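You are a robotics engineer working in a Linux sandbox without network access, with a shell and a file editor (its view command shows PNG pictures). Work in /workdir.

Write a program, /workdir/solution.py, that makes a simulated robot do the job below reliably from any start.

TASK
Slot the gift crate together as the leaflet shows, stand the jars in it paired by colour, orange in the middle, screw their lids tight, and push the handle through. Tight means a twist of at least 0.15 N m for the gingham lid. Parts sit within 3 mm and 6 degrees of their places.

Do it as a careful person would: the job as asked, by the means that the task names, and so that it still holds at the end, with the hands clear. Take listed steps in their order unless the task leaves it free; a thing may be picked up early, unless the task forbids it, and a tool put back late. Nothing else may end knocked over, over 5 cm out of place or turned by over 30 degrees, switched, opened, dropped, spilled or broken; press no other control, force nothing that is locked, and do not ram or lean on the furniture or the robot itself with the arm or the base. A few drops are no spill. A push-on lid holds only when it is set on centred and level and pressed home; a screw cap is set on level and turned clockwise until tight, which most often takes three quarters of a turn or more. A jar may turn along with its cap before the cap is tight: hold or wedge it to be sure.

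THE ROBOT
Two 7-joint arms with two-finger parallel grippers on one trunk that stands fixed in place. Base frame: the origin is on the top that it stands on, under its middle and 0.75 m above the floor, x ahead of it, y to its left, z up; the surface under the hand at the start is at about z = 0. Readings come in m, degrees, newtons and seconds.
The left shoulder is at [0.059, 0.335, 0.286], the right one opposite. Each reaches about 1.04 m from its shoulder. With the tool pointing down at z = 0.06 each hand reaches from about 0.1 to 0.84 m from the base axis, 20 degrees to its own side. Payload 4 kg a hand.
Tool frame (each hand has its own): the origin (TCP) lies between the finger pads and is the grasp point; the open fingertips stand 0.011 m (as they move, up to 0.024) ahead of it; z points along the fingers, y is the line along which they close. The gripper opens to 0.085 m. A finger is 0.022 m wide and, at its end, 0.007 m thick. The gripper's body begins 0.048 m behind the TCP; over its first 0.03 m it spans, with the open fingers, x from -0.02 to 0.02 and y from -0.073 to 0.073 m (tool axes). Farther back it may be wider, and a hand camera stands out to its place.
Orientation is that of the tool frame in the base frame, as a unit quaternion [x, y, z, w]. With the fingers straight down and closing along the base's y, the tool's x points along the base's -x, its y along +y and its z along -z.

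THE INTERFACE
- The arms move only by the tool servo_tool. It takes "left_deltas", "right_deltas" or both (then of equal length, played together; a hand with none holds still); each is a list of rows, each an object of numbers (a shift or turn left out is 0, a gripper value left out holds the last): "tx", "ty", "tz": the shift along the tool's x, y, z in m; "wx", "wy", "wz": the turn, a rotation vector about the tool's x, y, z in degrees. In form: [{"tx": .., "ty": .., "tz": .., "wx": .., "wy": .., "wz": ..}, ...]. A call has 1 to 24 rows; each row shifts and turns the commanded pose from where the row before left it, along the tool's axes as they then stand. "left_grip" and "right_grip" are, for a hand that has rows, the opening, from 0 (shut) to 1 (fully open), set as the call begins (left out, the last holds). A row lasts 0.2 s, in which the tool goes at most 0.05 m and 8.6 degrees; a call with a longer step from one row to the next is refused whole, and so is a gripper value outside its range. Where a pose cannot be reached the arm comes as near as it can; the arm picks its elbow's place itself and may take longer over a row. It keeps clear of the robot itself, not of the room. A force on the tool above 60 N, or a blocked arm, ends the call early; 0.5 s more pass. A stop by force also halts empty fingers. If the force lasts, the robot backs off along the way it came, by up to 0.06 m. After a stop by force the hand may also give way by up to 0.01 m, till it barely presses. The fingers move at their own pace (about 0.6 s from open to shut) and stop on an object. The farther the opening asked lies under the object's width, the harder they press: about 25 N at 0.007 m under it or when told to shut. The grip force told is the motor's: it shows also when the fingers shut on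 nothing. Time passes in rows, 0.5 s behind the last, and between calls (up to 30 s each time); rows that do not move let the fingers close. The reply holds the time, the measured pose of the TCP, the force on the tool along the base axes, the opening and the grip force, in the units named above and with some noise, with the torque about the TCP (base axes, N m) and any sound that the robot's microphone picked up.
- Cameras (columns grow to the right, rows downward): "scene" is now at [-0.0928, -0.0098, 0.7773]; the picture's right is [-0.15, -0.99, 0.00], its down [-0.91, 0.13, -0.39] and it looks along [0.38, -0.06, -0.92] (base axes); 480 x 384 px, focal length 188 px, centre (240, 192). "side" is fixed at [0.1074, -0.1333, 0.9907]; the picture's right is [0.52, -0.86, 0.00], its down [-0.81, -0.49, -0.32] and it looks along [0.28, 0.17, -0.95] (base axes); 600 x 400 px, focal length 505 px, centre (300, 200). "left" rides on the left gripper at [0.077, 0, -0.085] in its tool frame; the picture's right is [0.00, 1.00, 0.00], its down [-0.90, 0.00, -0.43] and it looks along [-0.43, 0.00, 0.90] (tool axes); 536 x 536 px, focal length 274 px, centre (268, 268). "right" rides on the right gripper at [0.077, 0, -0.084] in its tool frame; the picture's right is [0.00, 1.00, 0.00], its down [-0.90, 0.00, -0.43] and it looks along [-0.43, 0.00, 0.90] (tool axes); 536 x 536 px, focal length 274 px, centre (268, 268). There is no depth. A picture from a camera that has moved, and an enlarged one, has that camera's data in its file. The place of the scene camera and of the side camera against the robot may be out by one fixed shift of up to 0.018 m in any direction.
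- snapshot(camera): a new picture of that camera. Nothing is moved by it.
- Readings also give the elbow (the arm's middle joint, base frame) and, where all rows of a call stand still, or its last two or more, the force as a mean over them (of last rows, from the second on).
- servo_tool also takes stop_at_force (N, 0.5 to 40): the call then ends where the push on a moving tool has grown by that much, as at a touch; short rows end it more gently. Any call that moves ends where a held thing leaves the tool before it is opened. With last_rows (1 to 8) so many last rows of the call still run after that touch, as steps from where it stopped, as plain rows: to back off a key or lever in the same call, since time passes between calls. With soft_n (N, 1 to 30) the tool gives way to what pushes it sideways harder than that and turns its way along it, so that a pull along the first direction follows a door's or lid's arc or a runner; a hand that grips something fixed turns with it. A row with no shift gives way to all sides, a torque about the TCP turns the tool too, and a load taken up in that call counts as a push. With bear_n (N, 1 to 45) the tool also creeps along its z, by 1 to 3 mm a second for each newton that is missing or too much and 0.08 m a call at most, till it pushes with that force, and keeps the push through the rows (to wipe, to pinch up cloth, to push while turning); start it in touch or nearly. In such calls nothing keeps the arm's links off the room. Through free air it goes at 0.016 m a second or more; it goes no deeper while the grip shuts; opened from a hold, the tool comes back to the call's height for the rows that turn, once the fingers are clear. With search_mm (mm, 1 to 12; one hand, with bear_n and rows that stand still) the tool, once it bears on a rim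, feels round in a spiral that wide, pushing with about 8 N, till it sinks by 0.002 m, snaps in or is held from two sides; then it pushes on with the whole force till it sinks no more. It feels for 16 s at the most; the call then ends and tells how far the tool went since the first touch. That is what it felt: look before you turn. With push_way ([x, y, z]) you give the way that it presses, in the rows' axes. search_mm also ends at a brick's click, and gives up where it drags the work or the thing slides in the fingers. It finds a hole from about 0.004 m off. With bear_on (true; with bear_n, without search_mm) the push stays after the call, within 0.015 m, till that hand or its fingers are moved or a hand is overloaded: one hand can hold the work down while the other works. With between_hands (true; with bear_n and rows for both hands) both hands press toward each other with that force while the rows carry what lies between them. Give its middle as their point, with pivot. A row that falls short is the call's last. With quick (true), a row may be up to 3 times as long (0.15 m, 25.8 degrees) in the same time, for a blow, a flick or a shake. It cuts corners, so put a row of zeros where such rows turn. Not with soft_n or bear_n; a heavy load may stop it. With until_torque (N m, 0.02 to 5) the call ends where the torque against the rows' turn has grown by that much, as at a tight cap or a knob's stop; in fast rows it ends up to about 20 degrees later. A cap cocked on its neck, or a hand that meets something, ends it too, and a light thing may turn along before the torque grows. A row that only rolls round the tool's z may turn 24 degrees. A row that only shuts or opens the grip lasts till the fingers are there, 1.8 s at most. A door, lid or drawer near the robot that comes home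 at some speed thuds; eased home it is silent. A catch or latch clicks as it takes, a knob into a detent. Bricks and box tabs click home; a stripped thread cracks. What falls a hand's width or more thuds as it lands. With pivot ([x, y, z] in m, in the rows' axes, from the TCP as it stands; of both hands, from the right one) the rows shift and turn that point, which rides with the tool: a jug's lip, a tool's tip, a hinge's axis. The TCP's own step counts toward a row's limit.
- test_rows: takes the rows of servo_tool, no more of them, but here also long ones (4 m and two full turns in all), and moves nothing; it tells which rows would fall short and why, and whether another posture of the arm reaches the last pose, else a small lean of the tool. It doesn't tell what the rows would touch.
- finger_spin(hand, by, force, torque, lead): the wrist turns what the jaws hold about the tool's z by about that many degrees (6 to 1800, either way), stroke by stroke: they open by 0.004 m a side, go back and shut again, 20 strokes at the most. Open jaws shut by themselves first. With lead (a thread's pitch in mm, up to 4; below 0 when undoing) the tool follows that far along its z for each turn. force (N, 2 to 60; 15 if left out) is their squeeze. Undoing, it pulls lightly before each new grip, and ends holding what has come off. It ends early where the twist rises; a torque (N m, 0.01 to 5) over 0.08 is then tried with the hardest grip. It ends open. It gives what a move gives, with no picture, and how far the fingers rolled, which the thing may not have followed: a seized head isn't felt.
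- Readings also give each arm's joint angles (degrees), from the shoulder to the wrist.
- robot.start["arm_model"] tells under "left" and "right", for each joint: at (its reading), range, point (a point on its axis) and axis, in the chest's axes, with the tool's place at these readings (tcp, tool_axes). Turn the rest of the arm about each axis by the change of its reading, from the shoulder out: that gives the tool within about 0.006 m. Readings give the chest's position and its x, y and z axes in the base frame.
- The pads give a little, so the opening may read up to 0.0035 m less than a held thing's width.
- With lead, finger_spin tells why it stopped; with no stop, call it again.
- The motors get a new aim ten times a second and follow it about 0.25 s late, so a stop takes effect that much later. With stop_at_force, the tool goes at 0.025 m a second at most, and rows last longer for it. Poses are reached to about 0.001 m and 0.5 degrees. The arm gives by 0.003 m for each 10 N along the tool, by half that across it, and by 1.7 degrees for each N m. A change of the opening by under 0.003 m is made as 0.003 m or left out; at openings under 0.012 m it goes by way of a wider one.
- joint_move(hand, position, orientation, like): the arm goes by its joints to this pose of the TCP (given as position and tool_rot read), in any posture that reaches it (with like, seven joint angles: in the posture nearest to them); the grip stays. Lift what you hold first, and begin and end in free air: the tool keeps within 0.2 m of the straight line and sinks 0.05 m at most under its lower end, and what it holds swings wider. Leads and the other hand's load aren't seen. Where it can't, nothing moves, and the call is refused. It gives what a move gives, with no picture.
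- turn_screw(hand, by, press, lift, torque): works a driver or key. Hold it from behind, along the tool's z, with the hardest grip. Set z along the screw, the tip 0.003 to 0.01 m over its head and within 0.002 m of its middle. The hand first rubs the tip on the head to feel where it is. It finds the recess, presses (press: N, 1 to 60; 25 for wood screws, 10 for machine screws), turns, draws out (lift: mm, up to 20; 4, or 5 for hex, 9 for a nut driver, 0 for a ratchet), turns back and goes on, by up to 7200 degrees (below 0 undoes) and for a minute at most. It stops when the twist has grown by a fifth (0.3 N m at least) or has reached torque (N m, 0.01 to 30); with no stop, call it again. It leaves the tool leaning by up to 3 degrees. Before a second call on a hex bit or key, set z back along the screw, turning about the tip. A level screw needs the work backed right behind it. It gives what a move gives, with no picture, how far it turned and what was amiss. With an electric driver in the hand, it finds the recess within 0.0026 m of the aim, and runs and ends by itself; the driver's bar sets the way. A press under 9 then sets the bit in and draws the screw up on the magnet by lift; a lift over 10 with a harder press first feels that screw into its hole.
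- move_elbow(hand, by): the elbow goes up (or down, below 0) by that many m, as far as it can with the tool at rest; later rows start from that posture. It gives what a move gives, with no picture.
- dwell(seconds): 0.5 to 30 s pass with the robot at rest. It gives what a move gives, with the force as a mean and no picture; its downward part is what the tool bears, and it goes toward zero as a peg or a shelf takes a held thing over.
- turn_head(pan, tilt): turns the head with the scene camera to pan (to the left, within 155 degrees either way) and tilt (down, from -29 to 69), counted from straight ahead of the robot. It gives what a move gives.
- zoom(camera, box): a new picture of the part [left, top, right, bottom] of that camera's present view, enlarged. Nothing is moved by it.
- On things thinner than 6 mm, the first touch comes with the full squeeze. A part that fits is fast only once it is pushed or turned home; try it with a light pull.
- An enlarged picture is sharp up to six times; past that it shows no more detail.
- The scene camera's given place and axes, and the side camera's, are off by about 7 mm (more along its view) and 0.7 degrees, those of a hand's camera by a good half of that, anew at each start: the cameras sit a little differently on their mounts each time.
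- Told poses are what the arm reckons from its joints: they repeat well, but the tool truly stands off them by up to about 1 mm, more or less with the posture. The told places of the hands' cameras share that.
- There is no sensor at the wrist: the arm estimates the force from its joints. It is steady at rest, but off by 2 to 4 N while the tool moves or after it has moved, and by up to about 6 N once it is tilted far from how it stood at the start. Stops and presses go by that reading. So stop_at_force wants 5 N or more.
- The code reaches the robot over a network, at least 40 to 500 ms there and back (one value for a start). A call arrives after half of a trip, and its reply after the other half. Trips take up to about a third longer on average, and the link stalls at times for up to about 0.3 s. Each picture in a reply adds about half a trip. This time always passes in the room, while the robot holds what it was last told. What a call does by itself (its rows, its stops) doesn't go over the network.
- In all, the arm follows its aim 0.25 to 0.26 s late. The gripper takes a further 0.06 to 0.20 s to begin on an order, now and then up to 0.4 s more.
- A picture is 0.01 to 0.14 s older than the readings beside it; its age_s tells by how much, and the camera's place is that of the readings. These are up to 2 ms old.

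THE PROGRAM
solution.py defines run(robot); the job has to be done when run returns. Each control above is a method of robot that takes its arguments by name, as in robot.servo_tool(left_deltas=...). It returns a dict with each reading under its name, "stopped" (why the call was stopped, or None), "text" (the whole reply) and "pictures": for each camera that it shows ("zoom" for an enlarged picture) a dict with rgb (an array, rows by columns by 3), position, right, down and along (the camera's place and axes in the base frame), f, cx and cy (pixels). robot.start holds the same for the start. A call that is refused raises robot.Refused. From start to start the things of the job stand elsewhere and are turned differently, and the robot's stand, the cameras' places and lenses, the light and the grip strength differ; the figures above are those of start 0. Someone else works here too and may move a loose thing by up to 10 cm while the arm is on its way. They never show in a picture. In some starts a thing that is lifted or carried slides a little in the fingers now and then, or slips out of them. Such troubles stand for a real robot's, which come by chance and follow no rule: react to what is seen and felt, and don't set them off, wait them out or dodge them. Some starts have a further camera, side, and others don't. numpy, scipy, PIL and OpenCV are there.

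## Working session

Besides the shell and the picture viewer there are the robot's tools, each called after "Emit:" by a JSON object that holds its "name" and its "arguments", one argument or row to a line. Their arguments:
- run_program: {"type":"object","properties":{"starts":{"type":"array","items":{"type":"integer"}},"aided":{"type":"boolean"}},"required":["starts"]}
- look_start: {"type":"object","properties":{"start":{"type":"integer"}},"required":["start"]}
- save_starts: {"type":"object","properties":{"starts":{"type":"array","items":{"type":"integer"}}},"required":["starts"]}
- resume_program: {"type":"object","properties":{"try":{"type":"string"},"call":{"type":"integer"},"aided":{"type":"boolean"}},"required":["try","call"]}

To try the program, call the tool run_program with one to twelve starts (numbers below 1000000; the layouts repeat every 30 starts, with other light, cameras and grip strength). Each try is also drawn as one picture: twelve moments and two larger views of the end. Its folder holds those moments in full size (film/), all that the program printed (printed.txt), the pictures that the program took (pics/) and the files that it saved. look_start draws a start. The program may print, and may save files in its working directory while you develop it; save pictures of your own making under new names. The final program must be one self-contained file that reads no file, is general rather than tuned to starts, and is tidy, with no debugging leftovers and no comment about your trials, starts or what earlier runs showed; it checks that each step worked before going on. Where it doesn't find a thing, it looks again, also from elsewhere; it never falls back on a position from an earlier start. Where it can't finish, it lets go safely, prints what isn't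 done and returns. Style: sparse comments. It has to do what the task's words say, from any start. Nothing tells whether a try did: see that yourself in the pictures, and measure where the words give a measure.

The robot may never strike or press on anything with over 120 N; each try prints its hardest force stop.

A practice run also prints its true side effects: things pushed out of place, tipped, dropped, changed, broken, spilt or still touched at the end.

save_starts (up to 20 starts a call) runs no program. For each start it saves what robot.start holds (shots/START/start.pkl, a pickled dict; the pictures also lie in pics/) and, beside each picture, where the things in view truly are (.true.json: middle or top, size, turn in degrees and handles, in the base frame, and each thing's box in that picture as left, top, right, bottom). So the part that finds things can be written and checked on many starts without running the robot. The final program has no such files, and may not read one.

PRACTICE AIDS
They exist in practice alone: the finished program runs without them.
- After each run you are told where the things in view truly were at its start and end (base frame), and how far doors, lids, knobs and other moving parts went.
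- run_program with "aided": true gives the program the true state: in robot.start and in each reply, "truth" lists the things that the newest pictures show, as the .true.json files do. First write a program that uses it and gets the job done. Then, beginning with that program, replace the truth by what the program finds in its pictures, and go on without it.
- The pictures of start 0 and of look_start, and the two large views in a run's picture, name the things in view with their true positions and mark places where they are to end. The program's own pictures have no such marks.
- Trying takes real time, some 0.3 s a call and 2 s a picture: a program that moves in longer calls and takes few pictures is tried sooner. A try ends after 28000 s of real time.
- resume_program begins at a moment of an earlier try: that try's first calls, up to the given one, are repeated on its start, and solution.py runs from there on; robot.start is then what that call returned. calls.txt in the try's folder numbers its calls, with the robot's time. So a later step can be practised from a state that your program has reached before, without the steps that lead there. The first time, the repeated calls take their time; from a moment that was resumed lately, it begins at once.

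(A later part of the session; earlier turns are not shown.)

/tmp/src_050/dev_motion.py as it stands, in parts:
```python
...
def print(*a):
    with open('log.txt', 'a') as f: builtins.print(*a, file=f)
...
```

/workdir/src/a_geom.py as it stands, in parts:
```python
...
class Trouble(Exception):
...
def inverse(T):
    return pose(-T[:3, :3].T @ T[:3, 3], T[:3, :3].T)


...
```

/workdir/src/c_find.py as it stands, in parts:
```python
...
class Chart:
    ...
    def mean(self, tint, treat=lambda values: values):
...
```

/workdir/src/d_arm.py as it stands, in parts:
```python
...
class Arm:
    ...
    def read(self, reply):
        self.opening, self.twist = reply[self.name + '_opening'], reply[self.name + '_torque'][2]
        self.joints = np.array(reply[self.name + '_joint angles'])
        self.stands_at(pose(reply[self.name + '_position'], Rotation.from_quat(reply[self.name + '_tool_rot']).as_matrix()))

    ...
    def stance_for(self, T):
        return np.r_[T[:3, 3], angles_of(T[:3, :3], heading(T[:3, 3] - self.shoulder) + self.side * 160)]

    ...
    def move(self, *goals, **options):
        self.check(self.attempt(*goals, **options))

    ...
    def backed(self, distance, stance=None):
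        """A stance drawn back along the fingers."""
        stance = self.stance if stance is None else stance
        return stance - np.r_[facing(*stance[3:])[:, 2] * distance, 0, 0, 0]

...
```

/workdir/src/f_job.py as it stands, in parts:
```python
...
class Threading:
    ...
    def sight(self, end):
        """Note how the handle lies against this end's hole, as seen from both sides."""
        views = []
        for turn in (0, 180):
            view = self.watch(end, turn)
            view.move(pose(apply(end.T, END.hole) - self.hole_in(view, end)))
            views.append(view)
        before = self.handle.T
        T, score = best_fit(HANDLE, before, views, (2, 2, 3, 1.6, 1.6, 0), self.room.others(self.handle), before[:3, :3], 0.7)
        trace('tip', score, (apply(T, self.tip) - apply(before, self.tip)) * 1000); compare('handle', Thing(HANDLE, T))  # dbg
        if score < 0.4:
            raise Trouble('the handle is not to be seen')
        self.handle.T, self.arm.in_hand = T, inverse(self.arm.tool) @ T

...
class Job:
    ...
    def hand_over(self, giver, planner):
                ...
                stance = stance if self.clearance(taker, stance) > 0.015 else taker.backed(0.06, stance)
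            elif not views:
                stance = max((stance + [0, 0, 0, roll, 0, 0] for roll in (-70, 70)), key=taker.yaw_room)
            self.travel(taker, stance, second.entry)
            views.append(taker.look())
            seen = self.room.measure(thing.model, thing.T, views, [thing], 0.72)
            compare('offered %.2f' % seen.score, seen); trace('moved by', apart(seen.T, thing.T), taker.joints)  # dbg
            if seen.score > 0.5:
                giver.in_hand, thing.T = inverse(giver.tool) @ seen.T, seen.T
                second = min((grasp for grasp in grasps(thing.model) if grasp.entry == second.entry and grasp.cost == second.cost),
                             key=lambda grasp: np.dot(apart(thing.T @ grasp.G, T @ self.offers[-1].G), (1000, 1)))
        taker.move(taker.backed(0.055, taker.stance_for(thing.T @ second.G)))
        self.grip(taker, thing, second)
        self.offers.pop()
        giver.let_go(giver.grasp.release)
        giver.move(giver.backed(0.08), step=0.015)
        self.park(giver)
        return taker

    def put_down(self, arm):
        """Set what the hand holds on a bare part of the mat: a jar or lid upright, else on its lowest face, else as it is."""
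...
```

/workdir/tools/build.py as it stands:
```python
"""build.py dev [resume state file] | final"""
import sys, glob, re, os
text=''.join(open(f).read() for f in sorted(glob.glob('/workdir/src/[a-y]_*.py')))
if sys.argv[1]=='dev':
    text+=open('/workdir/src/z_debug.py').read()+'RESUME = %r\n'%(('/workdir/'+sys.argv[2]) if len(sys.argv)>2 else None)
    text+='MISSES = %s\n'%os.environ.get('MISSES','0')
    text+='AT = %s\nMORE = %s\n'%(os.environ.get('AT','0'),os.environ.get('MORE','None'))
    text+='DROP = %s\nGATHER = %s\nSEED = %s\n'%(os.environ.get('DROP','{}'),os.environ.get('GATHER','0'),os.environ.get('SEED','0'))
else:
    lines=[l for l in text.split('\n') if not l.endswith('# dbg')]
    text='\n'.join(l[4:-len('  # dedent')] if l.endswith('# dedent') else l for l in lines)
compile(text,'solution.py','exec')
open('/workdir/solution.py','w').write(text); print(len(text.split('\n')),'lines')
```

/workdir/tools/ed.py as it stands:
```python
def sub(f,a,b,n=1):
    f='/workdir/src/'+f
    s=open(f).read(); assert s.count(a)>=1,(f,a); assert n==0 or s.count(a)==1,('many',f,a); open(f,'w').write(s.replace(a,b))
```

```bash
cd /workdir && grep -v " stock \| crate " runs/053_start85/log.txt | cut -c1-170 | head -50; AT=259 MORE=0 python3 tools/build.py dev runs/050_start68/state3.pkl
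```

```text
532 0 === step 11 grape jar real 0
532 0 dislodge right [   0.4008   -0.0586    0.1023 -180.        0.       -0.    ] [-1.  0.  0.]
535 1065   .. stopped in row 4 (right hand): the force on the tool changed by as much as was asked; the commanded   
535 1065 pushed to [   0.3926   -0.0586    0.1023 -180.        0.        0.    ]
536 1067 TROUBLE the grape jar is out of reach
555 1099 plan askew jar 49.19 left [  0.3935  -0.0526   0.0865 201.6663  -8.5341  17.3662] 0.052
559 1132 seen jar [365.2 -57.2  57.7] y-95.69 tilt 50.8
559 1132 plan askew jar 69.03 left [  0.3536  -0.0519   0.0829  81.0699 -10.0488 -16.0922] 0.066
562 1165 seen jar [365.3 -58.   59.1] y-95.91 tilt 50.6
562 1165 plan askew jar 52.01 left [  0.3936  -0.0523   0.0863 201.0795  -8.928   17.7377] 0.052
566 1202 seen jar [365.5 -58.1  58.9] y-96.28 tilt 50.4
566 1202 plan askew jar 50.52 left [  0.3937  -0.0524   0.0861 200.6382  -9.2604  17.5931] 0.052
570 1238 grip jar 0.0436 0.036
576 1249 held before jar [371.1 242.8 205.4] y-146.91 tilt 34.1
576 1249 held 0.70 jar [372.5 240.7 207. ] y-148.48 tilt 33.7
578 1254   .. stopped in row 8 (left hand): the force on the tool changed by as much as was asked; the commanded p  
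580 1256 TROUBLE the jar was set down for a new grip
585 1264 plan direct jar 5.75 right [  0.4397  -0.1751   0.0748 -12.2236   0.       0.    ] 0.05
589 1274 seen jar [ 440.  -175.3   35. ] y1.83 tilt 0.0
589 1274 plan direct jar 5.75 right [  0.44    -0.1753   0.0748 -13.1743  -0.      -0.    ] 0.05
593 1284 seen jar [ 439.6 -175.4   35. ] y2.52 tilt 0.0
593 1284 plan direct jar 5.75 right [  0.4396  -0.1754   0.0748 -12.4772  -0.       0.    ] 0.05
597 1291 grip jar 0.0356 0.036
599 1293 skim 5 12 0.1498 0.1797
602 1298 held before jar [368.2 -45.4 140.2] y-90.17 tilt 0.4
602 1298 held 0.93 jar [367.8 -46.2 137.9] y-89.99 tilt 0.4
604 1300 held before jar [368.2 -46.  110.5] y-90.16 tilt 0.5
604 1300 held 0.87 jar [368.  -46.4 109.2] y-90.76 tilt 0.7
606 1306   .. stopped in row 17 (right hand): the force on the tool changed by as much as was asked; the commanded  
606 1306 lowered 0.8045
606 1306 lowered jar [368.  -56.2  47.8] y-90.21 tilt 0.2
610 1309 placed 0.80 jar [368.1 -56.7  47. ] y-88.11 tilt 0.0
611 1314 === end real 260 cpu 147 MB 176
2848 lines
```

Emit:
{"name": "resume_program", "arguments": {
  "try": "050_start68",
  "call": 259
}}

```text
start 68: the program ran to its end; ended at 893 s after 119 calls; force stops 0; side effects: none; picture: runs/054_start68/film.png
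truly, at the start (base frame, m): crate end middle [0.348, 0.22, 0.072], turned -90.0 degrees; crate side middle [0.515, 0.27, 0.028], turned -90.0 degrees; short divider middle [0.481, 0.015, 0.024], turned -87.0 degrees; crate end middle [0.292, 0.22, 0.072], turned -90.0 degrees; crate side middle [0.463, 0.27, 0.028], turned -90.0 degrees; short divider middle [0.455, -0.07, 0.024], turned -90.0 degrees; long divider middle [0.408, 0.27, 0.024], turned -90.0 degrees; little cherry jam jar middle [0.524, -0.173, 0.035], turned 44.0 degrees; little cherry jam jar middle [0.437, -0.25, 0.035], turned -90.0 degrees; little apricot jam jar middle [0.513, -0.25, 0.035], turned -90.0 degrees; little apricot jam jar middle [0.437, -0.33, 0.035], turned -90.0 degrees; little grape jam jar middle [0.513, -0.33, 0.035], turned -90.0 degrees; little grape jam jar middle [0.437, -0.17, 0.035], turned -90.0 degrees; crate handle middle [0.515, 0.0, 0.023], turned 0.0 degrees; gingham lid middle [0.361, -0.17, 0.015], turned -90.0 degrees; gingham lid middle [0.202, -0.049, 0.006], turned -28.0 degrees
truly, at the end (base frame, m): crate end middle [0.34, -0.084, 0.073], turned -180.0 degrees; crate side middle [0.284, 0.0, 0.04], turned -90.0 degrees; short divider middle [0.481, 0.015, 0.024], turned -87.0 degrees; crate end middle [0.34, 0.084, 0.073], turned -180.0 degrees; crate side middle [0.396, 0.001, 0.04], turned -90.0 degrees; short divider middle [0.455, -0.07, 0.024], turned -90.0 degrees; long divider middle [0.408, 0.27, 0.024], turned -90.0 degrees; little cherry jam jar middle [0.524, -0.173, 0.035], turned 44.0 degrees; little cherry jam jar middle [0.437, -0.25, 0.035], turned -90.0 degrees; little apricot jam jar middle [0.513, -0.25, 0.035], turned -90.0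 degrees; little apricot jam jar middle [0.437, -0.33, 0.035], turned -90.0 degrees; little grape jam jar middle [0.513, -0.33, 0.035], turned -90.0 degrees; little grape jam jar middle [0.437, -0.17, 0.035], turned -90.0 degrees; crate handle middle [0.515, 0.0, 0.023], turned 0.0 degrees; gingham lid middle [0.361, -0.17, 0.015], turned -90.0 degrees; gingham lid middle [0.202, -0.049, 0.006], turned -28.0 degrees
side: the side was not gripped
side: the side was not gripped
Stopped: enough
Not done: long divider, short divider, short divider, cherry jar, cherry jar, apricot jar, apricot jar, grape jar, grape jar, cherry lid, cherry lid, apricot lid, apricot lid, grape lid, grape lid, handle
```

```bash
cd /workdir && grep -v " stock \| crate " runs/054_start68/log.txt | cut -c1-170 | head -70
```

```text
259 0 === step 3 side real 238
259 0 plan askew side 52.78 left [  0.4657   0.3009   0.0405 274.1821  -5.7043  46.6249] 0.024
262 607 seen side [442.2 247.   22.8] y83.89 tilt 111.2
262 607 plan askew side 49.46 left [  0.4661   0.2995   0.0407 103.4691 -18.1024  44.4208] 0.024
265 622 seen side [442.  246.7  22.2] y83.90 tilt 110.8
265 622 plan askew side 38.95 left [  0.4667   0.3061   0.0403 103.579  -18.1099  44.7426] 0.024
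269 640 grip side 0.01 0.008
275 651 meeting [  0.4053   0.0229   0.2679 251.2278 -64.173   -0.1151] [  0.4342  -0.0229   0.2119 -61.2153  64.1903  -0.0483] [-12.1  26.9 -22.  122.3 -75.6  56.3 -19.2
277 655 offered 0.40 side [429.8   0.8 207.8] y175.99 tilt 83.4
277 655 moved by (0.002224 8.954) [ 25.4  29.3 -20.7  68.7   9.9  83.8  99.2]
279 660 offered 0.14 side [429.9   0.7 210.3] y-178.60 tilt 85.0
279 660 moved by (0.0005091 0.7019) [-26.9  35.9 -32.2 118.1 -63.9  53.1 169.4]
282 667 grip side 0 0.008
284 670 TROUBLE the side was not gripped
296 696 meeting [  0.4053   0.0229   0.2679 251.2278 -64.173   -0.1151] [   0.434    -0.0226    0.2113 -241.2401   64.0407   -0.2698] [-12.3  27.1 -22.1 122.4 -75.6  56.3
298 700 offered 0.01 side [431.7   1.7 207.1] y163.74 tilt 78.7
298 700 moved by (0.003318 9.609) [ 65.3  26.   33.2  64.1 -13.8  93.6 -72. ]
300 707 offered 0.17 side [428.3   0.5 207.8] y-161.07 tilt 91.2
300 707 moved by (0.001888 7.804) [ 20.8  34.2  34.7 120.2 -79.3  87.6   1.4]
303 714 grip side 0 0.008
305 718 TROUBLE the side was not gripped
315 742 held before side [421.  197.  193.8] y140.17 tilt 147.8
315 742 held 0.19 side [421.5 196.7 196.8] y140.11 tilt 147.1
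318 752   .. stopped in row 6 (left hand): the force on the tool changed by as much as was asked; the commanded p  
336 787 plan handed side 49.97 left [  0.4337   0.1493   0.0337 178.5868   0.       0.    ] 0.05
339 804 seen side [384.7 150.4  13. ] y-1.52 tilt 90.0
339 804 plan handed side 9.965 left [  0.4337   0.1491   0.0337 178.4828   0.      -0.    ] 0.05
342 813 seen side [384.8 150.3  13. ] y-1.43 tilt 90.0
342 813 plan handed side 9.965 left [  0.4338   0.1491   0.0337 178.5703   0.       0.    ] 0.05
346 825 grip side 0.038 0.038
351 831 meeting [  0.4478   0.0149   0.2397 179.8322 -45.0003  -0.3182] [   0.392    -0.0152    0.2397 -179.6488   45.3341   -0.3601] [  5.5  23.9 -11.5 109.2 -55.4  48.2
353 835 offered 0.91 side [398.7   0.9 224.2] y0.12 tilt 45.0
353 835 moved by (0.0008153 0.3979) [ 66.5  17.9  28.7  83.4  -8.4  80.8 -12.2]
355 838 offered 0.88 side [398.6   0.9 224.3] y0.13 tilt 44.9
355 838 moved by (8.743e-05 0.16) [ 35.8  13.1  32.2 117.5 -60.5  64.6  30.1]
358 845 grip side 0.008 0.008
363 858 held before side [396.8   0.2 119.8] y89.78 tilt 0.0
363 858 held 0.85 side [397.1   0.4 119.9] y89.91 tilt 0.4
364 858 side vantage [  0.5019   0.0608   0.2384 210.     -18.5     32.0429]
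366 863 sighted 0.87 side [397.2   0.4 120. ] y89.95 tilt 0.3
369 876 held before side [397.8   1.4  90.1] y90.36 tilt 0.3
369 876 held 0.85 side [397.8   1.3  90.1] y90.33 tilt 0.6
371 880 lowered -0.07753
371 880 lowered side [396.9   1.3  39.8] y90.33 tilt 0.4
377 888 placed 0.88 side [397.    1.2  40. ] y90.20 tilt 0.0
378 893 === end real 455 cpu 62 MB 183
```

```bash
cd /workdir && python3 - <<'E'
import glob,re
n=0
for f in sorted(glob.glob('runs/0[3-5]*_start*/log.txt')):
    L=open(f).read().split('\n')
    for i,l in enumerate(L):
        if ' meeting ' in l:
            o=[x for x in L[i+1:i+8] if ' offered ' in x][:2]
            if len(o)<2: continue
            sc=[float(x.split()[3]) for x in o]; n+=1
            g=next((x for x in L[i+1:i+12] if ' grip ' in x or 'TROUBLE' in x),'')
            if max(sc)<0.55: print(f[5:18],sc,o[0].split()[4],g[:60])
print(n)
E
AT=1064 MORE=0 python3 tools/build.py dev runs/050_start73/state17.pkl
```

```text
054_start68/l [0.4, 0.14] side 282 667 grip side 0 0.008
054_start68/l [0.01, 0.17] side 303 714 grip side 0 0.008
57
2848 lines
```

```bash
cd /workdir && cat > tools/e1.py <<'E'
from ed import sub
sub('f_job.py', """        views = []
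        for distance in (0.1, 0.06):
""", """        views, measured = [], False
        for distance in (0.1, 0.06):
""")
sub('f_job.py', """                giver.in_hand, thing.T = inverse(giver.tool) @ seen.T, seen.T
""", """                giver.in_hand, thing.T, measured = inverse(giver.tool) @ seen.T, seen.T, True
""")
sub('f_job.py', """        taker.move(taker.backed(0.055, taker.stance_for(thing.T @ second.G)))
""", """        if not measured:
            self.put_down(giver)
            raise Trouble(f'the {thing.model.name} was not seen well enough to change hands')
        taker.move(taker.backed(0.055, taker.stance_for(thing.T @ second.G)))
""")
E
cd tools && python3 e1.py && cd .. && AT=1064 MORE=1 python3 tools/build.py dev runs/050_start73/state17.pkl
```

```text
2851 lines
```

Emit:
{"name": "resume_program", "arguments": {
  "try": "050_start73",
  "call": 1064
}}

```text
start 73: the program ran to its end; ended at 2583 s after 194 calls; force stops 0; side effects: none; picture: runs/055_start73/film.png
truly, at the start (base frame, m): crate end middle [0.348, 0.22, 0.072], turned -90.0 degrees; crate side middle [0.515, 0.27, 0.028], turned -90.0 degrees; short divider middle [0.489, 0.098, 0.013], turned 74.0 degrees; crate end middle [0.292, 0.22, 0.072], turned -90.0 degrees; crate side middle [0.463, 0.27, 0.028], turned -90.0 degrees; short divider middle [0.566, -0.028, 0.004], turned -89.0 degrees; long divider middle [0.408, 0.27, 0.024], turned -90.0 degrees; little cherry jam jar middle [0.531, -0.182, 0.035], turned 145.0 degrees; little cherry jam jar middle [0.437, -0.25, 0.035], turned -90.0 degrees; little apricot jam jar middle [0.513, -0.25, 0.035], turned -90.0 degrees; little apricot jam jar middle [0.437, -0.33, 0.035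], turned -90.0 degrees; little grape jam jar middle [0.616, -0.339, 0.026], turned -100.0 degrees; little grape jam jar middle [0.437, -0.17, 0.035], turned -90.0 degrees; crate handle middle [0.515, 0.0, 0.023], turned 0.0 degrees; gingham lid middle [0.361, -0.17, 0.015], turned -90.0 degrees; gingham lid middle [0.244, -0.169, 0.013], turned 164.0 degrees
truly, at the end (base frame, m): crate end middle [0.338, -0.084, 0.073], turned -1.0 degrees; crate side middle [0.285, 0.001, 0.04], turned -92.0 degrees; short divider middle [0.341, -0.027, 0.036], turned -3.0 degrees; crate end middle [0.345, 0.084, 0.073], turned 179.0 degrees; crate side middle [0.398, -0.001, 0.04], turned -92.0 degrees; short divider middle [0.343, 0.029, 0.036], turned -3.0 degrees; long divider middle [0.342, 0.001, 0.036], turned 89.0 degrees; little cherry jam jar middle [0.314, 0.058, 0.047], turned 88.0 degrees; little cherry jam jar middle [0.373, 0.056, 0.047], turned -91.0 degrees; little apricot jam jar middle [0.37, 0.0, 0.047], turned -90.0 degrees; little apricot jam jar middle [0.314, 0.002, 0.047], turned 177.0 degrees; little grape jam jar middle [0.369, -0.057, 0.047], turned -92.0 degrees; little grape jam jar middle [0.311, -0.054, 0.047], turned -92.0 degrees; crate handle middle [0.515, 0.0, 0.023], turned 0.0 degrees; gingham lid middle [0.37, 0.0, 0.071], turned -118.0 degrees; gingham lid middle [0.314, 0.002, 0.071], turned -63.0 degrees
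grape lid: the grape lid is not where it was
Stopped: enough
Not done: handle
```

```bash
cd /workdir && grep -v " stock \| crate \| stroke " runs/055_start73/log.txt | cut -c1-150 | head -70
```

```text
1064 0 === step 17 grape lid real 1093
1064 0 plan askew lid 56.54 left [  0.3292   0.0163   0.107  143.1471   4.2163  -2.5486] 0.025
1068 2209 TROUBLE the grape lid is not where it was
1087 2241 found lid ((None [0.337 0.022 0.07 ] 0.71 118) (None [0.685 0.323 0.006] 0.61 0))
1087 2241 plan askew lid 65.05 left [  0.3323   0.0131   0.1056 146.2523   8.4314   0.8978] 0.025
1090 2275 seen lid [335.4  22.3  70.8] y39.05 tilt 118.4
1090 2275 plan askew lid 59.14 left [  0.3278   0.0155   0.1064 143.4569   5.0683  -3.8838] 0.025
1093 2307 seen lid [335.4  22.3  71.6] y36.50 tilt 118.1
1093 2307 plan askew lid 57.17 left [  0.3308   0.0135   0.1072 143.2457   4.0803  -4.7261] 0.025
1097 2343 grip lid 0.0115 0.011
1102 2350 meeting [  0.4211   0.0229   0.2462 179.7276 -56.0005  -0.3377] [  0.4185  -0.0227   0.2344 -98.1326  55.8952  -0.4315] [-39.3  68.2 -93.9 1
1104 2354 offered 0.87 lid [419.2  -4.1 223.2] y-20.59 tilt 53.5
1104 2354 moved by (0.001856 55.98) [-33.7  23.2 -37.  115.2 -52.5  58.1  45. ]
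1106 2357 offered 0.85 lid [419.2  -4.1 223.3] y-20.10 tilt 54.0
1106 2357 moved by (9.921e-05 0.7177) [-37.7  24.6 -52.  121.  -54.3  40.5 108.2]
1109 2363 grip lid 0.0416 0.042
1112 2370 skim 9 9 0.2518 0.1612
1114 2374 held before lid [369.7 -43.5 163.2] y-81.78 tilt 0.3
1114 2374 held 0.86 lid [369.2 -44.  162.3] y-81.52 tilt 0.5
1116 2378 held before lid [369.2 -44.6 163.8] y48.03 tilt 0.5
1116 2378 held 0.88 lid [369.2 -44.5 163.8] y48.00 tilt 0.4
1118 2382 held before lid [368.9 -44.8 163.9] y-17.23 tilt 0.1
1118 2382 held 0.88 lid [368.9 -44.8 163.9] y-17.17 tilt 0.2
1120 2384 held before lid [369.2 -44.6 108.3] y-17.14 tilt 0.2
1120 2384 held 0.84 lid [369.2 -44.6 108.3] y-17.13 tilt 0.2
1120 2384 locate jar 0.8367
1120 2384 jar jar [369.6 -56.1  47. ] y88.35 tilt 0.0
1122 2388   .. stopped in row 10 (right hand): the force on the tool changed by as much as was asked; the commanded  
1122 2388 lowered 0.07774
1122 2388 lowered lid [369.2 -56.5  73.5] y-17.14 tilt 0.1
1123 2388 held before lid [369.5 -56.3  73.3] y-17.14 tilt 0.2
1123 2388 held 0.80 lid [369.5 -56.4  73.2] y-17.18 tilt 0.2
1127 2392 placed 0.74 lid [369.2 -56.3  73.6] y-17.28 tilt 0.7
1127 2392 spans left ((75 93) (234 258))
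1127 2392 spans right ((-268 -268) (-124 -88))
1129 2394 lid on 0.79 lid [369.6 -57.   72.7] y-17.21 tilt 0.2
1165 2447 twist 0.16
1173 2454 twist 0.33
1179 2461 lid on 0.76 lid [370.3 -56.9  70.2] y162.74 tilt 0.7
1179 2461 jar skew -0.4 (-0.08429 -0.7496) -0.3729
1179 2461 skewed jar [370.3 -56.9  47. ] y-2.41 tilt 0.0
1179 2461 === step 18 grape lid real 1392
1179 2461 plan direct lid 49.26 right [   0.3609   -0.2581    0.0375 -217.5507    0.        0.    ] 0.056
1182 2470 seen lid [ 361.1 -258.8   14.5] y112.54 tilt 0.0
1182 2470 plan direct lid 9.258 right [   0.3611   -0.2588    0.0375 -217.4563    0.       -0.    ] 0.056
1185 2476 seen lid [ 361.1 -258.7   14.5] y112.61 tilt 0.0
1185 2476 plan direct lid 9.258 right [   0.3611   -0.2587    0.0375 -217.3853    0.       -0.    ] 0.056
1189 2485 grip lid 0.0413 0.042
1191 2487 skim 8 18 0.1125 0.1613
1194 2493 held before lid [313.6 -42.4 164.3] y-172.00 tilt 0.4
1194 2493 held 0.89 lid [313.4 -43.  163. ] y-172.36 tilt 0.5
1196 2498 held before lid [313.7 -42.8 164.3] y-42.16 tilt 0.3
1196 2498 held 0.90 lid [313.5 -42.7 164.6] y-42.13 tilt 0.5
1198 2501 held before lid [313.1 -42.8 164.2] y-106.83 tilt 0.2
1198 2501 held 0.88 lid [313.1 -42.9 163.6] y-104.44 tilt 0.3
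1200 2502 held before lid [313.2 -43.1 108.1] y-107.04 tilt 0.3
1200 2502 held 0.82 lid [313.2 -43.  108.2] y-107.03 tilt 0.3
1200 2502 locate jar 0.8478
1200 2502 jar jar [311.6 -55.1  47. ] y-1.34 tilt 0.0
1202 2507   .. stopped in row 10 (right hand): the force on the tool changed by as much as was asked; the commanded  
1202 2507 lowered 0.1117
1202 2507 lowered lid [311.  -54.9  73.6] y-107.05 tilt 0.3
1203 2507 held before lid [311.4 -55.3  73.4] y-107.07 tilt 0.3
1203 2507 held 0.78 lid [311.4 -55.6  73.1] y-107.03 tilt 0.5
1207 2511 placed 0.73 lid [311.3 -55.2  73.2] y-107.03 tilt 0.4
1207 2511 spans left ((85 103))
1207 2511 spans right ((-262 -256) (-94 -58))
1209 2514 lid on 0.74 lid [311.7 -55.1  73.4] y-107.07 tilt 0.7
1247 2565 twist 0.35
1251 2570 twist 0.07
```

```bash
cd /workdir && rm -rf /tmp/src_055 && cp -r src /tmp/src_055 && sed -n 140,437p src/a_geom.py; tail -22 runs/055_start73/log.txt | cut -c1-120
```

```text
            cross = -at_point / np.where(np.abs(slope) < 1e-12, 1e-12, slope)
            enter = np.where(slope <= -1e-12, cross, 0).max(1)
            leave = np.where(slope > -1e-12, cross, 1).min(1)
            hidden |= np.maximum(enter, 0) < np.minimum(leave, 1)
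        return hidden


def gap(a, A, b, B, within):
    """The distance between two posed solids, as far as it is less than within."""
    pairs = [(a, b, inverse(B) @ A), (b, a, inverse(A) @ B)]
    for one, other, T in pairs:
        corners = apply(T, one.corners)
        if (corners.min(0) > other.corners.max(0) + within).any() or (corners.max(0) < other.corners.min(0) - within).any():
            return within
    least = within
    for one, other, T in pairs:
        points = apply(T, one.skin)
        points = points[((points > other.corners.min(0) - within) & (points < other.corners.max(0) + within)).all(1)]
        least = other.distance(points).min(initial=least)
    return least


def hidden(points, eye, around, grow=0.0):
    """Which points the solids round about hide from an eye."""
    return sum((solid.hides(apply(inverse(T), points), apply(inverse(T), eye), grow) for solid, T in around), np.zeros(len(points))) > 0


def extrude(polygon, thickness):
    return np.array([(x, y, z) for y in (-thickness / 2, thickness / 2) for x, z in polygon], float)


def box(x, y, z):
    return np.array([(a, b, c) for a in x for b in y for c in z], float)


def panel(x0, x1, z0, z1, top=0.0, bottom=0.0):
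    lower = [(x0, z0 + bottom), (x0 + bottom, z0), (x1 - bottom, z0), (x1, z0 + bottom)]
    upper = [(x1, z1 - top), (x1 - top, z1), (x0 + top, z1), (x0, z1 - top)]
    return (lower if bottom else lower[1:3]) + (upper if top else upper[1:3])


def both_sides(polygon):
    return [polygon, [(-x, z) for x, z in reversed(polygon)]]


def ring(radius, z, count=32):
    a = np.arange(count) * 2 * np.pi / count
    return np.c_[radius * np.cos(a), radius * np.sin(a), np.full(count, z)]


def rounded_square(half, corner, z, count=32):
    circle = ring(1.15 * half, 0, count)
    core = np.clip(circle, corner - half, half - corner)
    return core + corner * unit(circle - core) + [0, 0, z]


class Plate(Solid):
    """A flat part: x along it, y through it, z up, origin in its middle. Outlines are in mm, anticlockwise."""

    def __init__(self, name, polygons, thickness=8.0, hole=None):
        every = np.vstack(polygons)
        centre = (every.min(0) + every.max(0)) / 2
        polygons = [(np.array(p, float) - centre) * MM for p in polygons]
        self.name, self.thickness, self.tint = name, thickness * MM, shade
        self.length, self.height = np.ptp(every, axis=0) * MM
        self.turns = [np.eye(3), rot('z', 180)]
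        super().__init__([extrude(p, self.thickness) for p in polygons])
        rows = []
        across = np.array([0.0, 1.0, 0.0])
        for polygon in polygons:
            a = np.insert(polygon, 1, 0, axis=1)
            b = np.roll(a, -1, axis=0)
            span = np.linalg.norm(b - a, axis=1)
            way = unit(b - a)
            out = np.cross(across, way)
            for k in range(len(a)):
                line = a[k] + np.outer(np.arange(0.25 * MM, span[k], 0.5 * MM), way[k])
                free = np.r_[0, self.distance(line + 0.3 * MM * out[k]) > 0, 0]
                for i, j in np.flatnonzero(np.diff(free)).reshape(-1, 2):
                    size = (j - i) * 0.5 * MM
                    count = int(np.ceil(size / (9 * MM)))
                    for n in range(count * (size > 3 * MM)):
                        middle = a[k] + way[k] * (i * 0.5 * MM + size * (n + 0.5) / count)
                        for s in (-1, 1):
                            rows.append([*(middle + across * s * self.thickness / 2), *(way[k] * size / count * 0.35),
                                         *(across * s), *out[k], 20 * MM, self.thickness])
                beside = [a[k] + 0.5 * MM * way[k] + 0.3 * MM * out[k], a[k] - 0.5 * MM * way[k - 1] + 0.3 * MM * out[k - 1]]
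                if (self.distance(np.array(beside)) > 0).all():
                    rows.append([*a[k], *(across * self.thickness * 0.3), *out[k - 1], *out[k], span[k - 1], span[k]])
        if hole:
            self.hole = np.array([0, 0, (hole[0] - centre[1]) * MM])
            for out in ring(1, 0, 12)[:, [0, 2, 1]]:
                for s in (-1, 1):
                    rows.append([*(self.hole + out * hole[1] * MM + across * s * self.thickness / 2),
                                 *(np.cross(across, out) * MM), *(across * s), *(across * s), 20 * MM, -20 * MM])
        rows = np.array(rows)
        self.middles, self.halves = rows[:, :3], rows[:, 3:6]
        self.normals, self.widths = rows[:, 6:12].reshape(-1, 2, 3), rows[:, 12:]
        lengthwise = np.abs(unit(self.halves)[:, 0]) > 0.9
        self.groups = np.where(lengthwise, self.middles[:, 2] > 0, 3 + np.round(self.middles[:, 0] / self.length * 2 * 0.7))

    def edges(self, view, T):
        """Visible edge stubs: middles, half lengths, the sign of the tint's step (0 for any) and groups."""
        eye = apply(inverse(T), view.eye)
        sight = eye - self.middles
        cosine = np.einsum('nkj,nj->nk', self.normals, unit(sight))
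        pixels = self.widths * cosine * view.f / np.linalg.norm(sight, axis=1)[:, None]
        outline = (pixels.max(1) > 0) & (pixels.min(1) <= 0) & (cosine.max(1) > 0)
        crease = (pixels.min(1) > 2.5) & (np.einsum('nj,nj->n', *self.normals.transpose(1, 0, 2)) < 0.9)
        keep = np.flatnonzero(outline | crease)
        keep = keep[~self.hides(self.middles[keep], eye, -0.05 * MM)]
        return apply(T, self.middles[keep]), self.halves[keep] @ T[:3, :3].T, np.zeros(len(keep)), self.groups[keep]


def stubs(a, b, sign, group, sides=(UP, UP)):
    """Edge stubs along lines, in mm: middle, half length, sign, group and two ways that must both point to the eye."""
    counts = np.ceil(np.linalg.norm(b - a, axis=1) / 9).astype(int)
    line = np.repeat(np.arange(len(a)), counts)
    steps = (b - a)[line] / counts[line, None]
    middles = a[line] + steps * (np.arange(len(line)) - np.searchsorted(line, line) + 0.5)[:, None]
    rest = (np.broadcast_to(column, (len(a), width))[line] for column, width in zip((sign, group, *sides), (1, 1, 3, 3)))
    return np.hstack([middles * MM, steps * 0.35 * MM, *rest])


def loop(points, sign, group, way, radial=0):
    """Stubs round a closed line that shows from one way; with radial, only on its near (1) or far (-1) side."""
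    following = np.roll(points, -1, axis=0)
    return stubs(points, following, sign, group, (way, 1.5 * radial * unit((points + following) * [1, 1, 0]) if radial else way))


def checks(size, radius, z):
    """Stubs of a gingham pattern with a corner in the middle."""
    k, j = np.array([(k, j) for k in range(-6, 7) for j in range(-6, 6) if (j + k) % 2 and np.hypot(k, j + 0.5) * size < radius]).T
    a, b = (np.c_[k * size, (j + part) * size, np.full(len(k), z)] for part in (0.07, 0.93))
    sign = (1 - 2 * (k % 2))[:, None]
    return [stubs(a, b, sign, 2), stubs(b[:, [1, 0, 2]], a[:, [1, 0, 2]], sign, 3)]


class Round(Solid):
    """A turned part about z, origin in its middle, seen by its silhouette and by marks on it. Sizes in mm."""

    def __init__(self, name, pieces, tint, sign=0, marks=(), folds=1):
        super().__init__([piece * MM for piece in pieces])
        self.name, self.tint, self.sign, self.marks = name, tint, sign, np.vstack([np.zeros((0, 14)), *marks])
        self.height = np.ptp(self.corners[:, 2])
        self.turns = [rot('z', 360 * k / folds) for k in range(folds)]

    def silhouette(self, view, T, corners):
        order = cv2.convexHull(view.project(apply(T, corners)).astype(np.float32), clockwise=True, returnPoints=False)[:, 0]
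        return corners[order] / MM, corners[np.roll(order, -1)] / MM

    def showing(self, marks, eye):
        sight = unit(eye - marks[:, :3])
        return marks[np.minimum((sight * marks[:, 8:11]).sum(1), (sight * marks[:, 11:]).sum(1)) > 0.3]

    def lines(self, view, T, eye):
        a, b = self.silhouette(view, T, self.corners)
        ends = np.sign(a[:, 2:]) * (np.abs(a - b)[:, 2:] < 9) * (self.height > 0.1)
        return np.vstack([self.showing(self.marks, eye), stubs(a, b, self.sign, 5 + ends)])

    def edges(self, view, T):
        rows = self.lines(view, T, apply(inverse(T), view.eye))
        return apply(T, rows[:, :3]), rows[:, 3:6] @ T[:3, :3].T, rows[:, 6], rows[:, 7]


class Jar(Round):
    """Clear glass. From above it shows by the top of the jam, from elsewhere also by the jam's outline and the labels."""

    def __init__(self):
        neck, shoulder, foot = ring(16.55, 21.4, 24), rounded_square(20.5, 7, 10), rounded_square(20.5, 7, -21.5)
        body = np.vstack([rounded_square(22, 7.5, z, 16) for z in (-26, 11)] + [ring(18, 16, 16)])
        super().__init__('jar', [body, np.vstack([ring(18, 16, 16), ring(18, 26, 16)])], shade, 0,
                         [loop(neck, 0, 0, UP), loop(shoulder, 0, 1, UP), loop(foot, 0, 3, -UP)], folds=4)
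        self.jam = np.vstack([neck, shoulder, foot]) * MM
        self.collar = Solid([np.vstack([ring(18.5, 14, 16), ring(18.5, 20, 16)]) * MM])
        label = box((22,), (-12, 12), (-8, 4))[[0, 1, 3, 2]]
        self.labels = np.vstack([loop(label @ R.T, 0, 2, R[:, 0]) for R in self.turns])

    def lines(self, view, T, eye):
        rows = self.showing(self.marks, eye)
        if unit(eye)[2] > 0:
            rows = rows[~self.collar.hides(rows[:, :3], eye, 0)]
        if unit(eye)[2] > 0.6:
            return rows
        a, b = self.silhouette(view, T, self.jam)
        real = (a[:, 2] > 15) == (b[:, 2] > 15)
        return np.vstack([rows, self.showing(self.labels, eye), stubs(a[real], b[real], 0, 5)])


def shade(rgb):
    lab = cv2.cvtColor(cv2.GaussianBlur(rgb, (0, 0), 0.6) / 255, cv2.COLOR_RGB2Lab)
    return lab * np.float32([1.0, 1.3, 1.3])


def doubled(lab):
    """Edge strength as a vector at twice the angle of the step, so that both senses add up."""
    gx, gy = cv2.Sobel(lab, -1, 0, 1, scale=0.25), cv2.Sobel(lab, -1, 1, 0, scale=0.25)
    xx, yy, xy = (cv2.transform(p, np.ones((1, 3))) for p in (gx * gx, gy * gy, gx * gy))
    return np.dstack([xx - yy, 2 * xy]) / (xx + yy + 30)[..., None]


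def redness(rgb):
    r, g, b = cv2.split(cv2.GaussianBlur(rgb, (0, 0), 0.6))
    return 0.15 * np.maximum((r - g) - 1.2 * np.abs(g - b), -20)


def rosiness(rgb):
    """Red against white, with faint detail lifted, as under a glare."""
    r, g, _ = cv2.split(cv2.GaussianBlur(rgb, (0, 0), 0.6))
    rosy = 45 * (r - g) / (r + g + 20)
    detail = rosy - cv2.GaussianBlur(rosy, (0, 0), 3)
    return rosy + detail * np.clip(4 / (cv2.GaussianBlur(np.abs(detail), (0, 0), 2) + 0.01) - 1, 0, 8)


def reddish(rgb):
    return cv2.morphologyEx(np.clip(redness(rgb), 0, 1), cv2.MORPH_CLOSE, np.ones((5, 5)))


def chequered(rgb):
    green = rgb[..., 1]
    return cv2.GaussianBlur(np.abs(green - cv2.GaussianBlur(green, (0, 0), 2)), (0, 0), 1.5) > 7


def hue_mask(low, high, saturation, value=(0.1, 2.0)):
    def mask(rgb):
        h, s, v = cv2.split(cv2.cvtColor(cv2.GaussianBlur(rgb, (0, 0), 0.8) / 255, cv2.COLOR_RGB2HSV))
        return ((h - low) % 360 <= high - low) & (s >= saturation[0]) & (s < saturation[1]) & (v > value[0]) & (v < value[1])
    return mask


GREEN, BLUE, FELT = hue_mask(65, 165, (0.1, 0.55)), hue_mask(175, 240, (0.1, 0.7)), hue_mask(175, 240, (0.2, 0.7))
WHITE, VIVID = hue_mask(0, 360, (0, 0.17), (0.45, 2.0)), hue_mask(0, 360, (0.6, 2))
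JAMS = {'cherry': hue_mask(-20, 12, (0.5, 2)), 'apricot': hue_mask(14, 45, (0.35, 2)), 'grape': hue_mask(245, 320, (0.3, 2))}

END = Plate('end', [panel(-20, 20, 0, 11, bottom=1.5), panel(-70, 70, 11, 30),
                    *both_sides(panel(60.5, 70, 30, 49, top=1.5)),
                    [(-51.5, 30), (51.5, 30), (51.5, 49), (17.3, 104), (-17.3, 104), (-51.5, 49)],
                    [(-17.3, 104), (17.3, 104), (16, 118.7), (11, 124.2), (4, 126), (-4, 126), (-11, 124.2), (-16, 118.7)]],
            hole=(111, 6.5))
SIDE = Plate('side', [panel(-98, 98, 19, 38), panel(-79.5, 79.5, 0, 19, bottom=1.5),
                      *both_sides(panel(88.5, 98, 0, 19, bottom=1.5))])
LONG = Plate('long divider', [panel(-79, 79, 0, 15), panel(-23.5, 23.5, 15, 30, top=1.5),
                              *both_sides(panel(32.5, 79, 15, 30, top=1.5))])
SHORT = Plate('short divider', [panel(-51, 51, 15, 30), *both_sides(panel(4.5, 51, 0, 15, bottom=1.5))])
BASE = Plate('base', [panel(-79.5, 79.5, -70, 70), *both_sides(panel(88.5, 100, -70, 70)),
                      *both_sides(panel(79.5, 88.5, 20.5, 70)), *both_sides(panel(79.5, 88.5, -70, -20.5))], 12.0)

JAR = Jar()
LID = Round('lid', [np.vstack([ring(21.3, -5.5, 24), ring(21.3, 3.7, 24), ring(20, 5.5, 24)])], redness, 1,
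            [loop(ring(19.65, 5.5, 24), -1, 0, UP, 1)], folds=24)
HOLLOW = Round('lid', [LID.corners / MM], shade, 0, [loop(ring(18.8, -5.5, 24), 0, 0, -UP, -1), loop(ring(21.4, -5.5, 24), 0, 1, -UP, 1)])
GINGHAM = Round('lid', [LID.corners / MM], rosiness, 1, checks(3.25, 18, 5.5))
HANDLE = Round('handle', [np.vstack([ring(r, z * s, 16) for r, z in ((6, 98.5), (5, 99.5)) for s in (-1, 1)])], shade)


# ---------------------------------------------------------------- gripper

def linkage(opening):
    """The finger's joint (y, z in mm, tool frame) for an opening in m."""
    y = opening / 2 / MM + 7.6
    return y, -77.0 + np.sqrt(57.15 ** 2 - (y - 12.7) ** 2)


def tip_reach(opening):
    return (linkage(opening)[1] + 44.6) * MM


def bar(a, b, radius, half_width):
    disc = ring(radius, 0, 8)[:, :2]
    return np.array([(x, y, z) for x in (-half_width, half_width) for y, z in np.vstack([disc + a, disc + b])])


@lru_cache(None)
def gripper_at(millimetres, whole):
    inner = millimetres / 2
    y, z = linkage(millimetres * MM)
    tip = z + 44.6
    swing = np.arcsin((y - 12.7) / 57.15)
    knuckle = np.array([30.6, -82.5]) + 31.7 * np.array([np.sin(swing + 0.97), np.cos(swing + 0.97)])
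    outer = np.array([y + 17.7, z - 6.2])
    finger = [box((-11, 11), (inner, inner + 6.5), (tip - 37.5, tip)),
              box((-7.5, 7.5), (inner + 6.5, inner + 12.8), (z, tip - 6.3)),
              bar((y, z), outer, 6.2, 13.5), bar(outer, knuckle, 6.2, 13.5), bar(knuckle, (30.6, -82.5), 7, 6),
              bar((y, z), (12.7, -77), 6.2, 13.5), bar((0.7 * y + 3.8, 0.7 * z - 23), (12.7, -77), 6.2, 19.5)]
    palm = np.vstack([box((-15, 15), (-21, 21), (-47, -48)), box((-15, 15), (-42, 42), (-78, -100))])
    behind = [np.vstack([ring(39, -95, 12), ring(39, -150, 12)]), np.vstack([ring(52, -150, 12), ring(52, -340, 12)]),
              box((-56, -29), (-13, 13), (-135, -79)), box((60, 96), (-15, 15), (-116, -79)),
              box((35, 70), (-8, 8), (-122, -98)), box((0, 75), (-48, 48), (-182, -150))]
    return Solid([p * MM for p in finger + [p * [1, -1, 1] for p in finger] + [palm] + behind * whole])


def fingers(opening):
    """The part of a hand that its own camera sees."""
    return gripper_at(round(opening / MM), False)


def hand(opening):
    return gripper_at(round(opening / MM), True)
1224 2535 stroke lid [311.7 -55.1  72.2] y159.93 tilt 0.2
1229 2542 stroke -32 -31 123.3 0.0416 twist -0.05
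1229 2542 stroke lid [311.7 -55.1  71.8] y128.93 tilt 0.2
1234 2549 stroke -32 -29.5 152.8 0.0416 twist -0.21
1234 2549 stroke lid [311.7 -55.1  71.4] y99.43 tilt 0.2
1239 2556 stroke -32 -32.5 185.3 0.0416 twist 0
1239 2556 stroke lid [311.7 -55.1  71.1] y66.93 tilt 0.2
1244 2562 stroke -13.65 -11.33 196.7 0.042 twist -0.01
1244 2562 stroke lid [311.7 -55.1  71.1] y55.60 tilt 0.2
1246 2564 stroke -7 -2 198.7 0.0413 twist 0.07
1246 2564 stroke lid [311.7 -55.1  71.1] y53.60 tilt 0.2
1247 2565 twist 0.35
1250 2568 stroke -7 -6.5 205.2 0.0413 twist -0.04
1250 2568 stroke lid [311.7 -55.1  71.1] y47.10 tilt 0.2
1251 2570 twist 0.07
1254 2574 stroke 26.17 26.59 178.6 0.0409 twist -0.18
1254 2574 stroke lid [311.7 -55.1  71.1] y73.69 tilt 0.2
1257 2577 crate 0.7391 [342.3   1.6   1. ] y-2.15
1257 2577 lid on 0.73 lid [311.9 -54.1  70.5] y73.53 tilt 0.6
1257 2577 jar skew -0.5 (0.9018 -0.9129) -0.4547
1257 2577 skewed jar [312.  -54.1  46.8] y-2.60 tilt 0.3
1258 2583 === end real 1500 cpu 157 MB 203
```

```bash
cd /workdir && python3 - <<'E'
import glob,re,numpy as np
seqs=[]
for f in sorted(glob.glob('runs/039_start*/log.txt')+glob.glob('runs/040_start*/log.txt')):
    cur=None
    for l in open(f):
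        w=l.split()
        if '=== step' in l or '=== end' in l:
            if cur: seqs.append(cur)
            cur=None
        if len(w)>5 and w[2]=='stroke' and w[3]!='lid':
            last=(float(w[3]),float(w[4]),float(w[5]))
        if len(w)==4 and w[2]=='twist':
            cur=(cur or [f[5:17]])+[(round(last[2]),round(last[1]-last[0]),float(w[3]))]
print(len(seqs))
for s in seqs[::2]: print(s[0][9:],' '.join('%d/%d:%.2f'%x for x in s[1:]))
print(np.percentile([s[-1][0] for s in seqs],[0,5,25,50,75,100]), np.percentile([max(x[2] for x in s[1:]) for s in seqs],[0,5,25,50,75,100]))
print(np.percentile([s[-1][2] for s in seqs],[0,2,5,25,50,75,100]))
E
```

```text
144
130 200/5:0.17 205/2:0.15 210/2:0.35
130 204/0:0.25 208/4:0.48
130 205/0:0.32 208/4:0.18
132 206/0:0.26 208/5:0.06 210/5:0.45
132 204/0:0.14 205/6:0.20 207/5:0.32
132 206/-1:0.20 211/2:0.38
134 204/0:0.28 209/2:0.40
134 204/0:0.25 206/5:0.39
134 202/0:0.24 209/0:0.42
135 199/6:0.21 200/6:0.21 206/0:0.18 211/2:0.50
135 198/5:0.14 200/5:0.27 205/2:0.25
135 204/0:0.17 209/2:0.47
136 205/0:0.09 208/4:0.21 209/6:0.24
136 204/0:0.33 206/5:0.16
136 206/0:0.21 210/2:0.30
137 198/6:0.13 204/0:0.07 209/2:0.40
137 204/0:0.22 205/6:0.24
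137 206/-1:0.21 209/4:0.40
138 204/0:0.26 211/0:0.40
138 205/0:0.27 206/6:0.29
138 204/0:0.24 209/2:0.51
139 204/0:0.26 209/2:0.16
139 204/0:0.32 208/4:0.61
139 206/0:0.24 211/2:0.47
140 202/6:0.20 208/0:0.20 212/4:0.55
140 205/-1:0.20 206/6:0.12 206/6:0.01 208/5:0.38 209/6:0.42
140 198/5:0.13 200/5:0.18 206/0:0.19 211/2:0.29
141 204/0:0.28 211/0:0.22
141 193/6:0.16 193/6:0.08 206/0:0.25 207/6:0.41
141 201/5:0.13 206/2:0.20 210/4:0.32
142 205/0:0.16 210/2:0.50
142 204/0:0.38 206/5:0.48
142 205/0:0.25 209/4:0.44
143 206/-1:0.23 210/4:0.22
143 205/0:0.34 206/6:0.32
143 204/0:0.35 206/5:0.22
144 204/0:0.11 209/2:0.23 208/8:0.46
144 205/0:0.22 205/6:0.35
144 205/0:0.22 208/4:0.34
145 206/-1:0.13 211/2:0.40
145 204/0:0.26 206/5:0.36
145 206/0:0.34 210/4:0.50
146 205/-1:0.06 208/4:0.37
146 194/5:0.18 195/6:0.08 198/4:0.11 205/0:0.26 207/5:0.36
146 184/7:0.11 204/0:0.26 209/2:0.26
147 205/0:0.17 208/4:0.06 209/6:0.20 210/6:0.18 208/8:0.02
147 187/12:0.05 205/2:0.23 206/6:0.29
147 204/0:0.17 209/2:0.27
148 188/11:-0.21 207/0:0.17 211/4:0.36
148 179/7:0.00 180/6:0.10 205/0:0.26 206/6:0.26
148 204/0:0.20 206/5:0.33
149 204/0:0.20 209/2:0.25
149 205/-1:0.27 206/6:0.25
149 205/0:0.31 210/2:0.40
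150 204/0:0.20 208/4:0.25
150 204/0:0.23 209/2:0.63
150 204/0:0.13 209/2:0.46
151 207/-1:0.31 209/5:0.23
151 204/0:0.28 205/6:0.20
151 207/0:0.24 212/2:0.51
153 205/0:0.23 209/4:0.35
153 203/0:0.28 208/2:0.38
153 204/2:0.16 206/5:0.26
155 204/0:0.26 210/2:0.35
155 196/6:-0.02 200/4:0.22 205/2:0.19 207/5:0.37
155 206/0:0.28 209/4:0.30
162 206/-1:0.21 211/2:0.30
162 190/9:-0.07 194/4:0.31 205/2:0.57
162 206/-1:0.32 211/2:0.37
163 205/0:0.20 210/2:0.34
163 205/0:0.12 207/5:0.23 206/8:0.31
163 185/6:0.15 203/2:0.21 210/0:0.32
[203. 205. 207. 209. 210. 215.] [0.2   0.25  0.32  0.375 0.44  0.65 ]
[0.02   0.16   0.2115 0.3    0.37   0.44   0.65  ]
```

```bash
cd /workdir && python3 - <<'E'
import glob,re,numpy as np
for f in sorted(glob.glob('runs/039_start*/log.txt')+glob.glob('runs/040_start*/log.txt')):
    a=[];b=[]
    for l in open(f):
        w=l.split()
        if len(w)>5 and w[2]=='stroke' and w[3]!='lid':
            last=(float(w[3]),float(w[4]),float(w[5]))
        if len(w)==4 and w[2]=='twist' and last[2]>203:
            (a if last[1]-last[0]>3.5 else b).append(float(w[3]))
    print(f[5:17],'slipping n=%d mean %.2f sd %.2f'%(len(a),np.mean(a),np.std(a)) if a else '-','| turning n=%d %.2f'%(len(b),np.mean(b)))
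E
grep -n "twist\|stroke -" runs/040_start147/log.txt | sed -n 1,200p | awk '{print $1,$3,$4,$5,$6,$7,$9}' | grep -B1 -A0 "twist" | head -60 | tr '\n' ';'
```

```text
039_start130 slipping n=4 mean 0.25 sd 0.14 | turning n=11 0.27
039_start132 slipping n=6 mean 0.26 sd 0.12 | turning n=7 0.27
039_start134 slipping n=2 mean 0.47 sd 0.08 | turning n=10 0.29
039_start135 slipping n=2 mean 0.40 sd 0.04 | turning n=9 0.29
039_start136 slipping n=6 mean 0.23 sd 0.13 | turning n=9 0.23
039_start137 slipping n=2 mean 0.21 sd 0.03 | turning n=11 0.30
039_start138 slipping n=3 mean 0.22 sd 0.05 | turning n=11 0.32
039_start139 slipping n=3 mean 0.29 sd 0.22 | turning n=10 0.31
039_start140 slipping n=5 mean 0.27 sd 0.17 | turning n=10 0.31
039_start141 slipping n=3 mean 0.29 sd 0.10 | turning n=8 0.28
039_start142 slipping n=2 mean 0.40 sd 0.08 | turning n=10 0.33
039_start143 slipping n=5 mean 0.24 sd 0.04 | turning n=6 0.27
040_start144 slipping n=4 mean 0.38 sd 0.05 | turning n=10 0.25
040_start145 slipping n=2 mean 0.16 sd 0.19 | turning n=12 0.32
040_start146 slipping n=5 mean 0.24 sd 0.12 | turning n=10 0.24
040_start147 slipping n=6 mean 0.25 sd 0.13 | turning n=8 0.21
040_start148 slipping n=3 mean 0.30 sd 0.03 | turning n=9 0.26
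040_start149 slipping n=1 mean 0.25 sd 0.00 | turning n=12 0.29
040_start150 - | turning n=12 0.32
040_start151 slipping n=3 mean 0.25 sd 0.06 | turning n=9 0.32
040_start153 slipping n=1 mean 0.26 sd 0.00 | turning n=10 0.30
040_start155 slipping n=3 mean 0.30 sd 0.05 | turning n=8 0.28
040_start162 - | turning n=11 0.34
040_start163 slipping n=3 mean 0.29 sd 0.04 | turning n=10 0.23
342:539 stroke -7 -6.5 205 0.0416 0.09;344:540 twist 0.17    ;345:546 stroke -7 -3.5 208.5 0.0416 0.03;347:547 twist 0.06    ;348:550 stroke -7 -0.5 209 0.0424 0.1;350:551 twist 0.2    ;351:554 stroke -7 -0.5 209.5 0.042 0.04;353:555 twist 0.18    ;354:558 stroke -7 1 208.5 0.0412 -0.05;356:559 twist 0.02    ;--;404:621 stroke -7 -6.5 204.9 0.0412 0.27;406:622 twist 0.21    ;407:625 stroke -7 -2 206.9 0.0416 0.3;409:626 twist 0.37    ;--;454:682 stroke -14.58 -2.79 187.2 0.0412 -0.04;456:683 twist 0.05    ;--;461:690 stroke -7 -5 205.2 0.0412 0.18;463:691 twist 0.23    ;464:694 stroke -7 -0.5 205.7 0.042 0.32;466:695 twist 0.29    ;--;527:797 stroke -12.59 -7.793 194.2 0.0412 0.01;529:798 twist 0.15    ;--;532:803 stroke -7 -5 205.7 0.0412 0.22;534:804 twist 0.34    ;--;585:873 stroke -7 -6.5 204.4 0.0416 0.22;587:874 twist 0.17    ;588:880 stroke -7 -5 209.4 0.0412 0.16;590:881 twist 0.27    ;--;645:964 stroke -7 -6.5 203.8 0.0412 0.05;647:965 twist 0.21    ;648:968 stroke -7 -2 205.8 0.0412 0.3;650:969 twist 0.43    ;
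```

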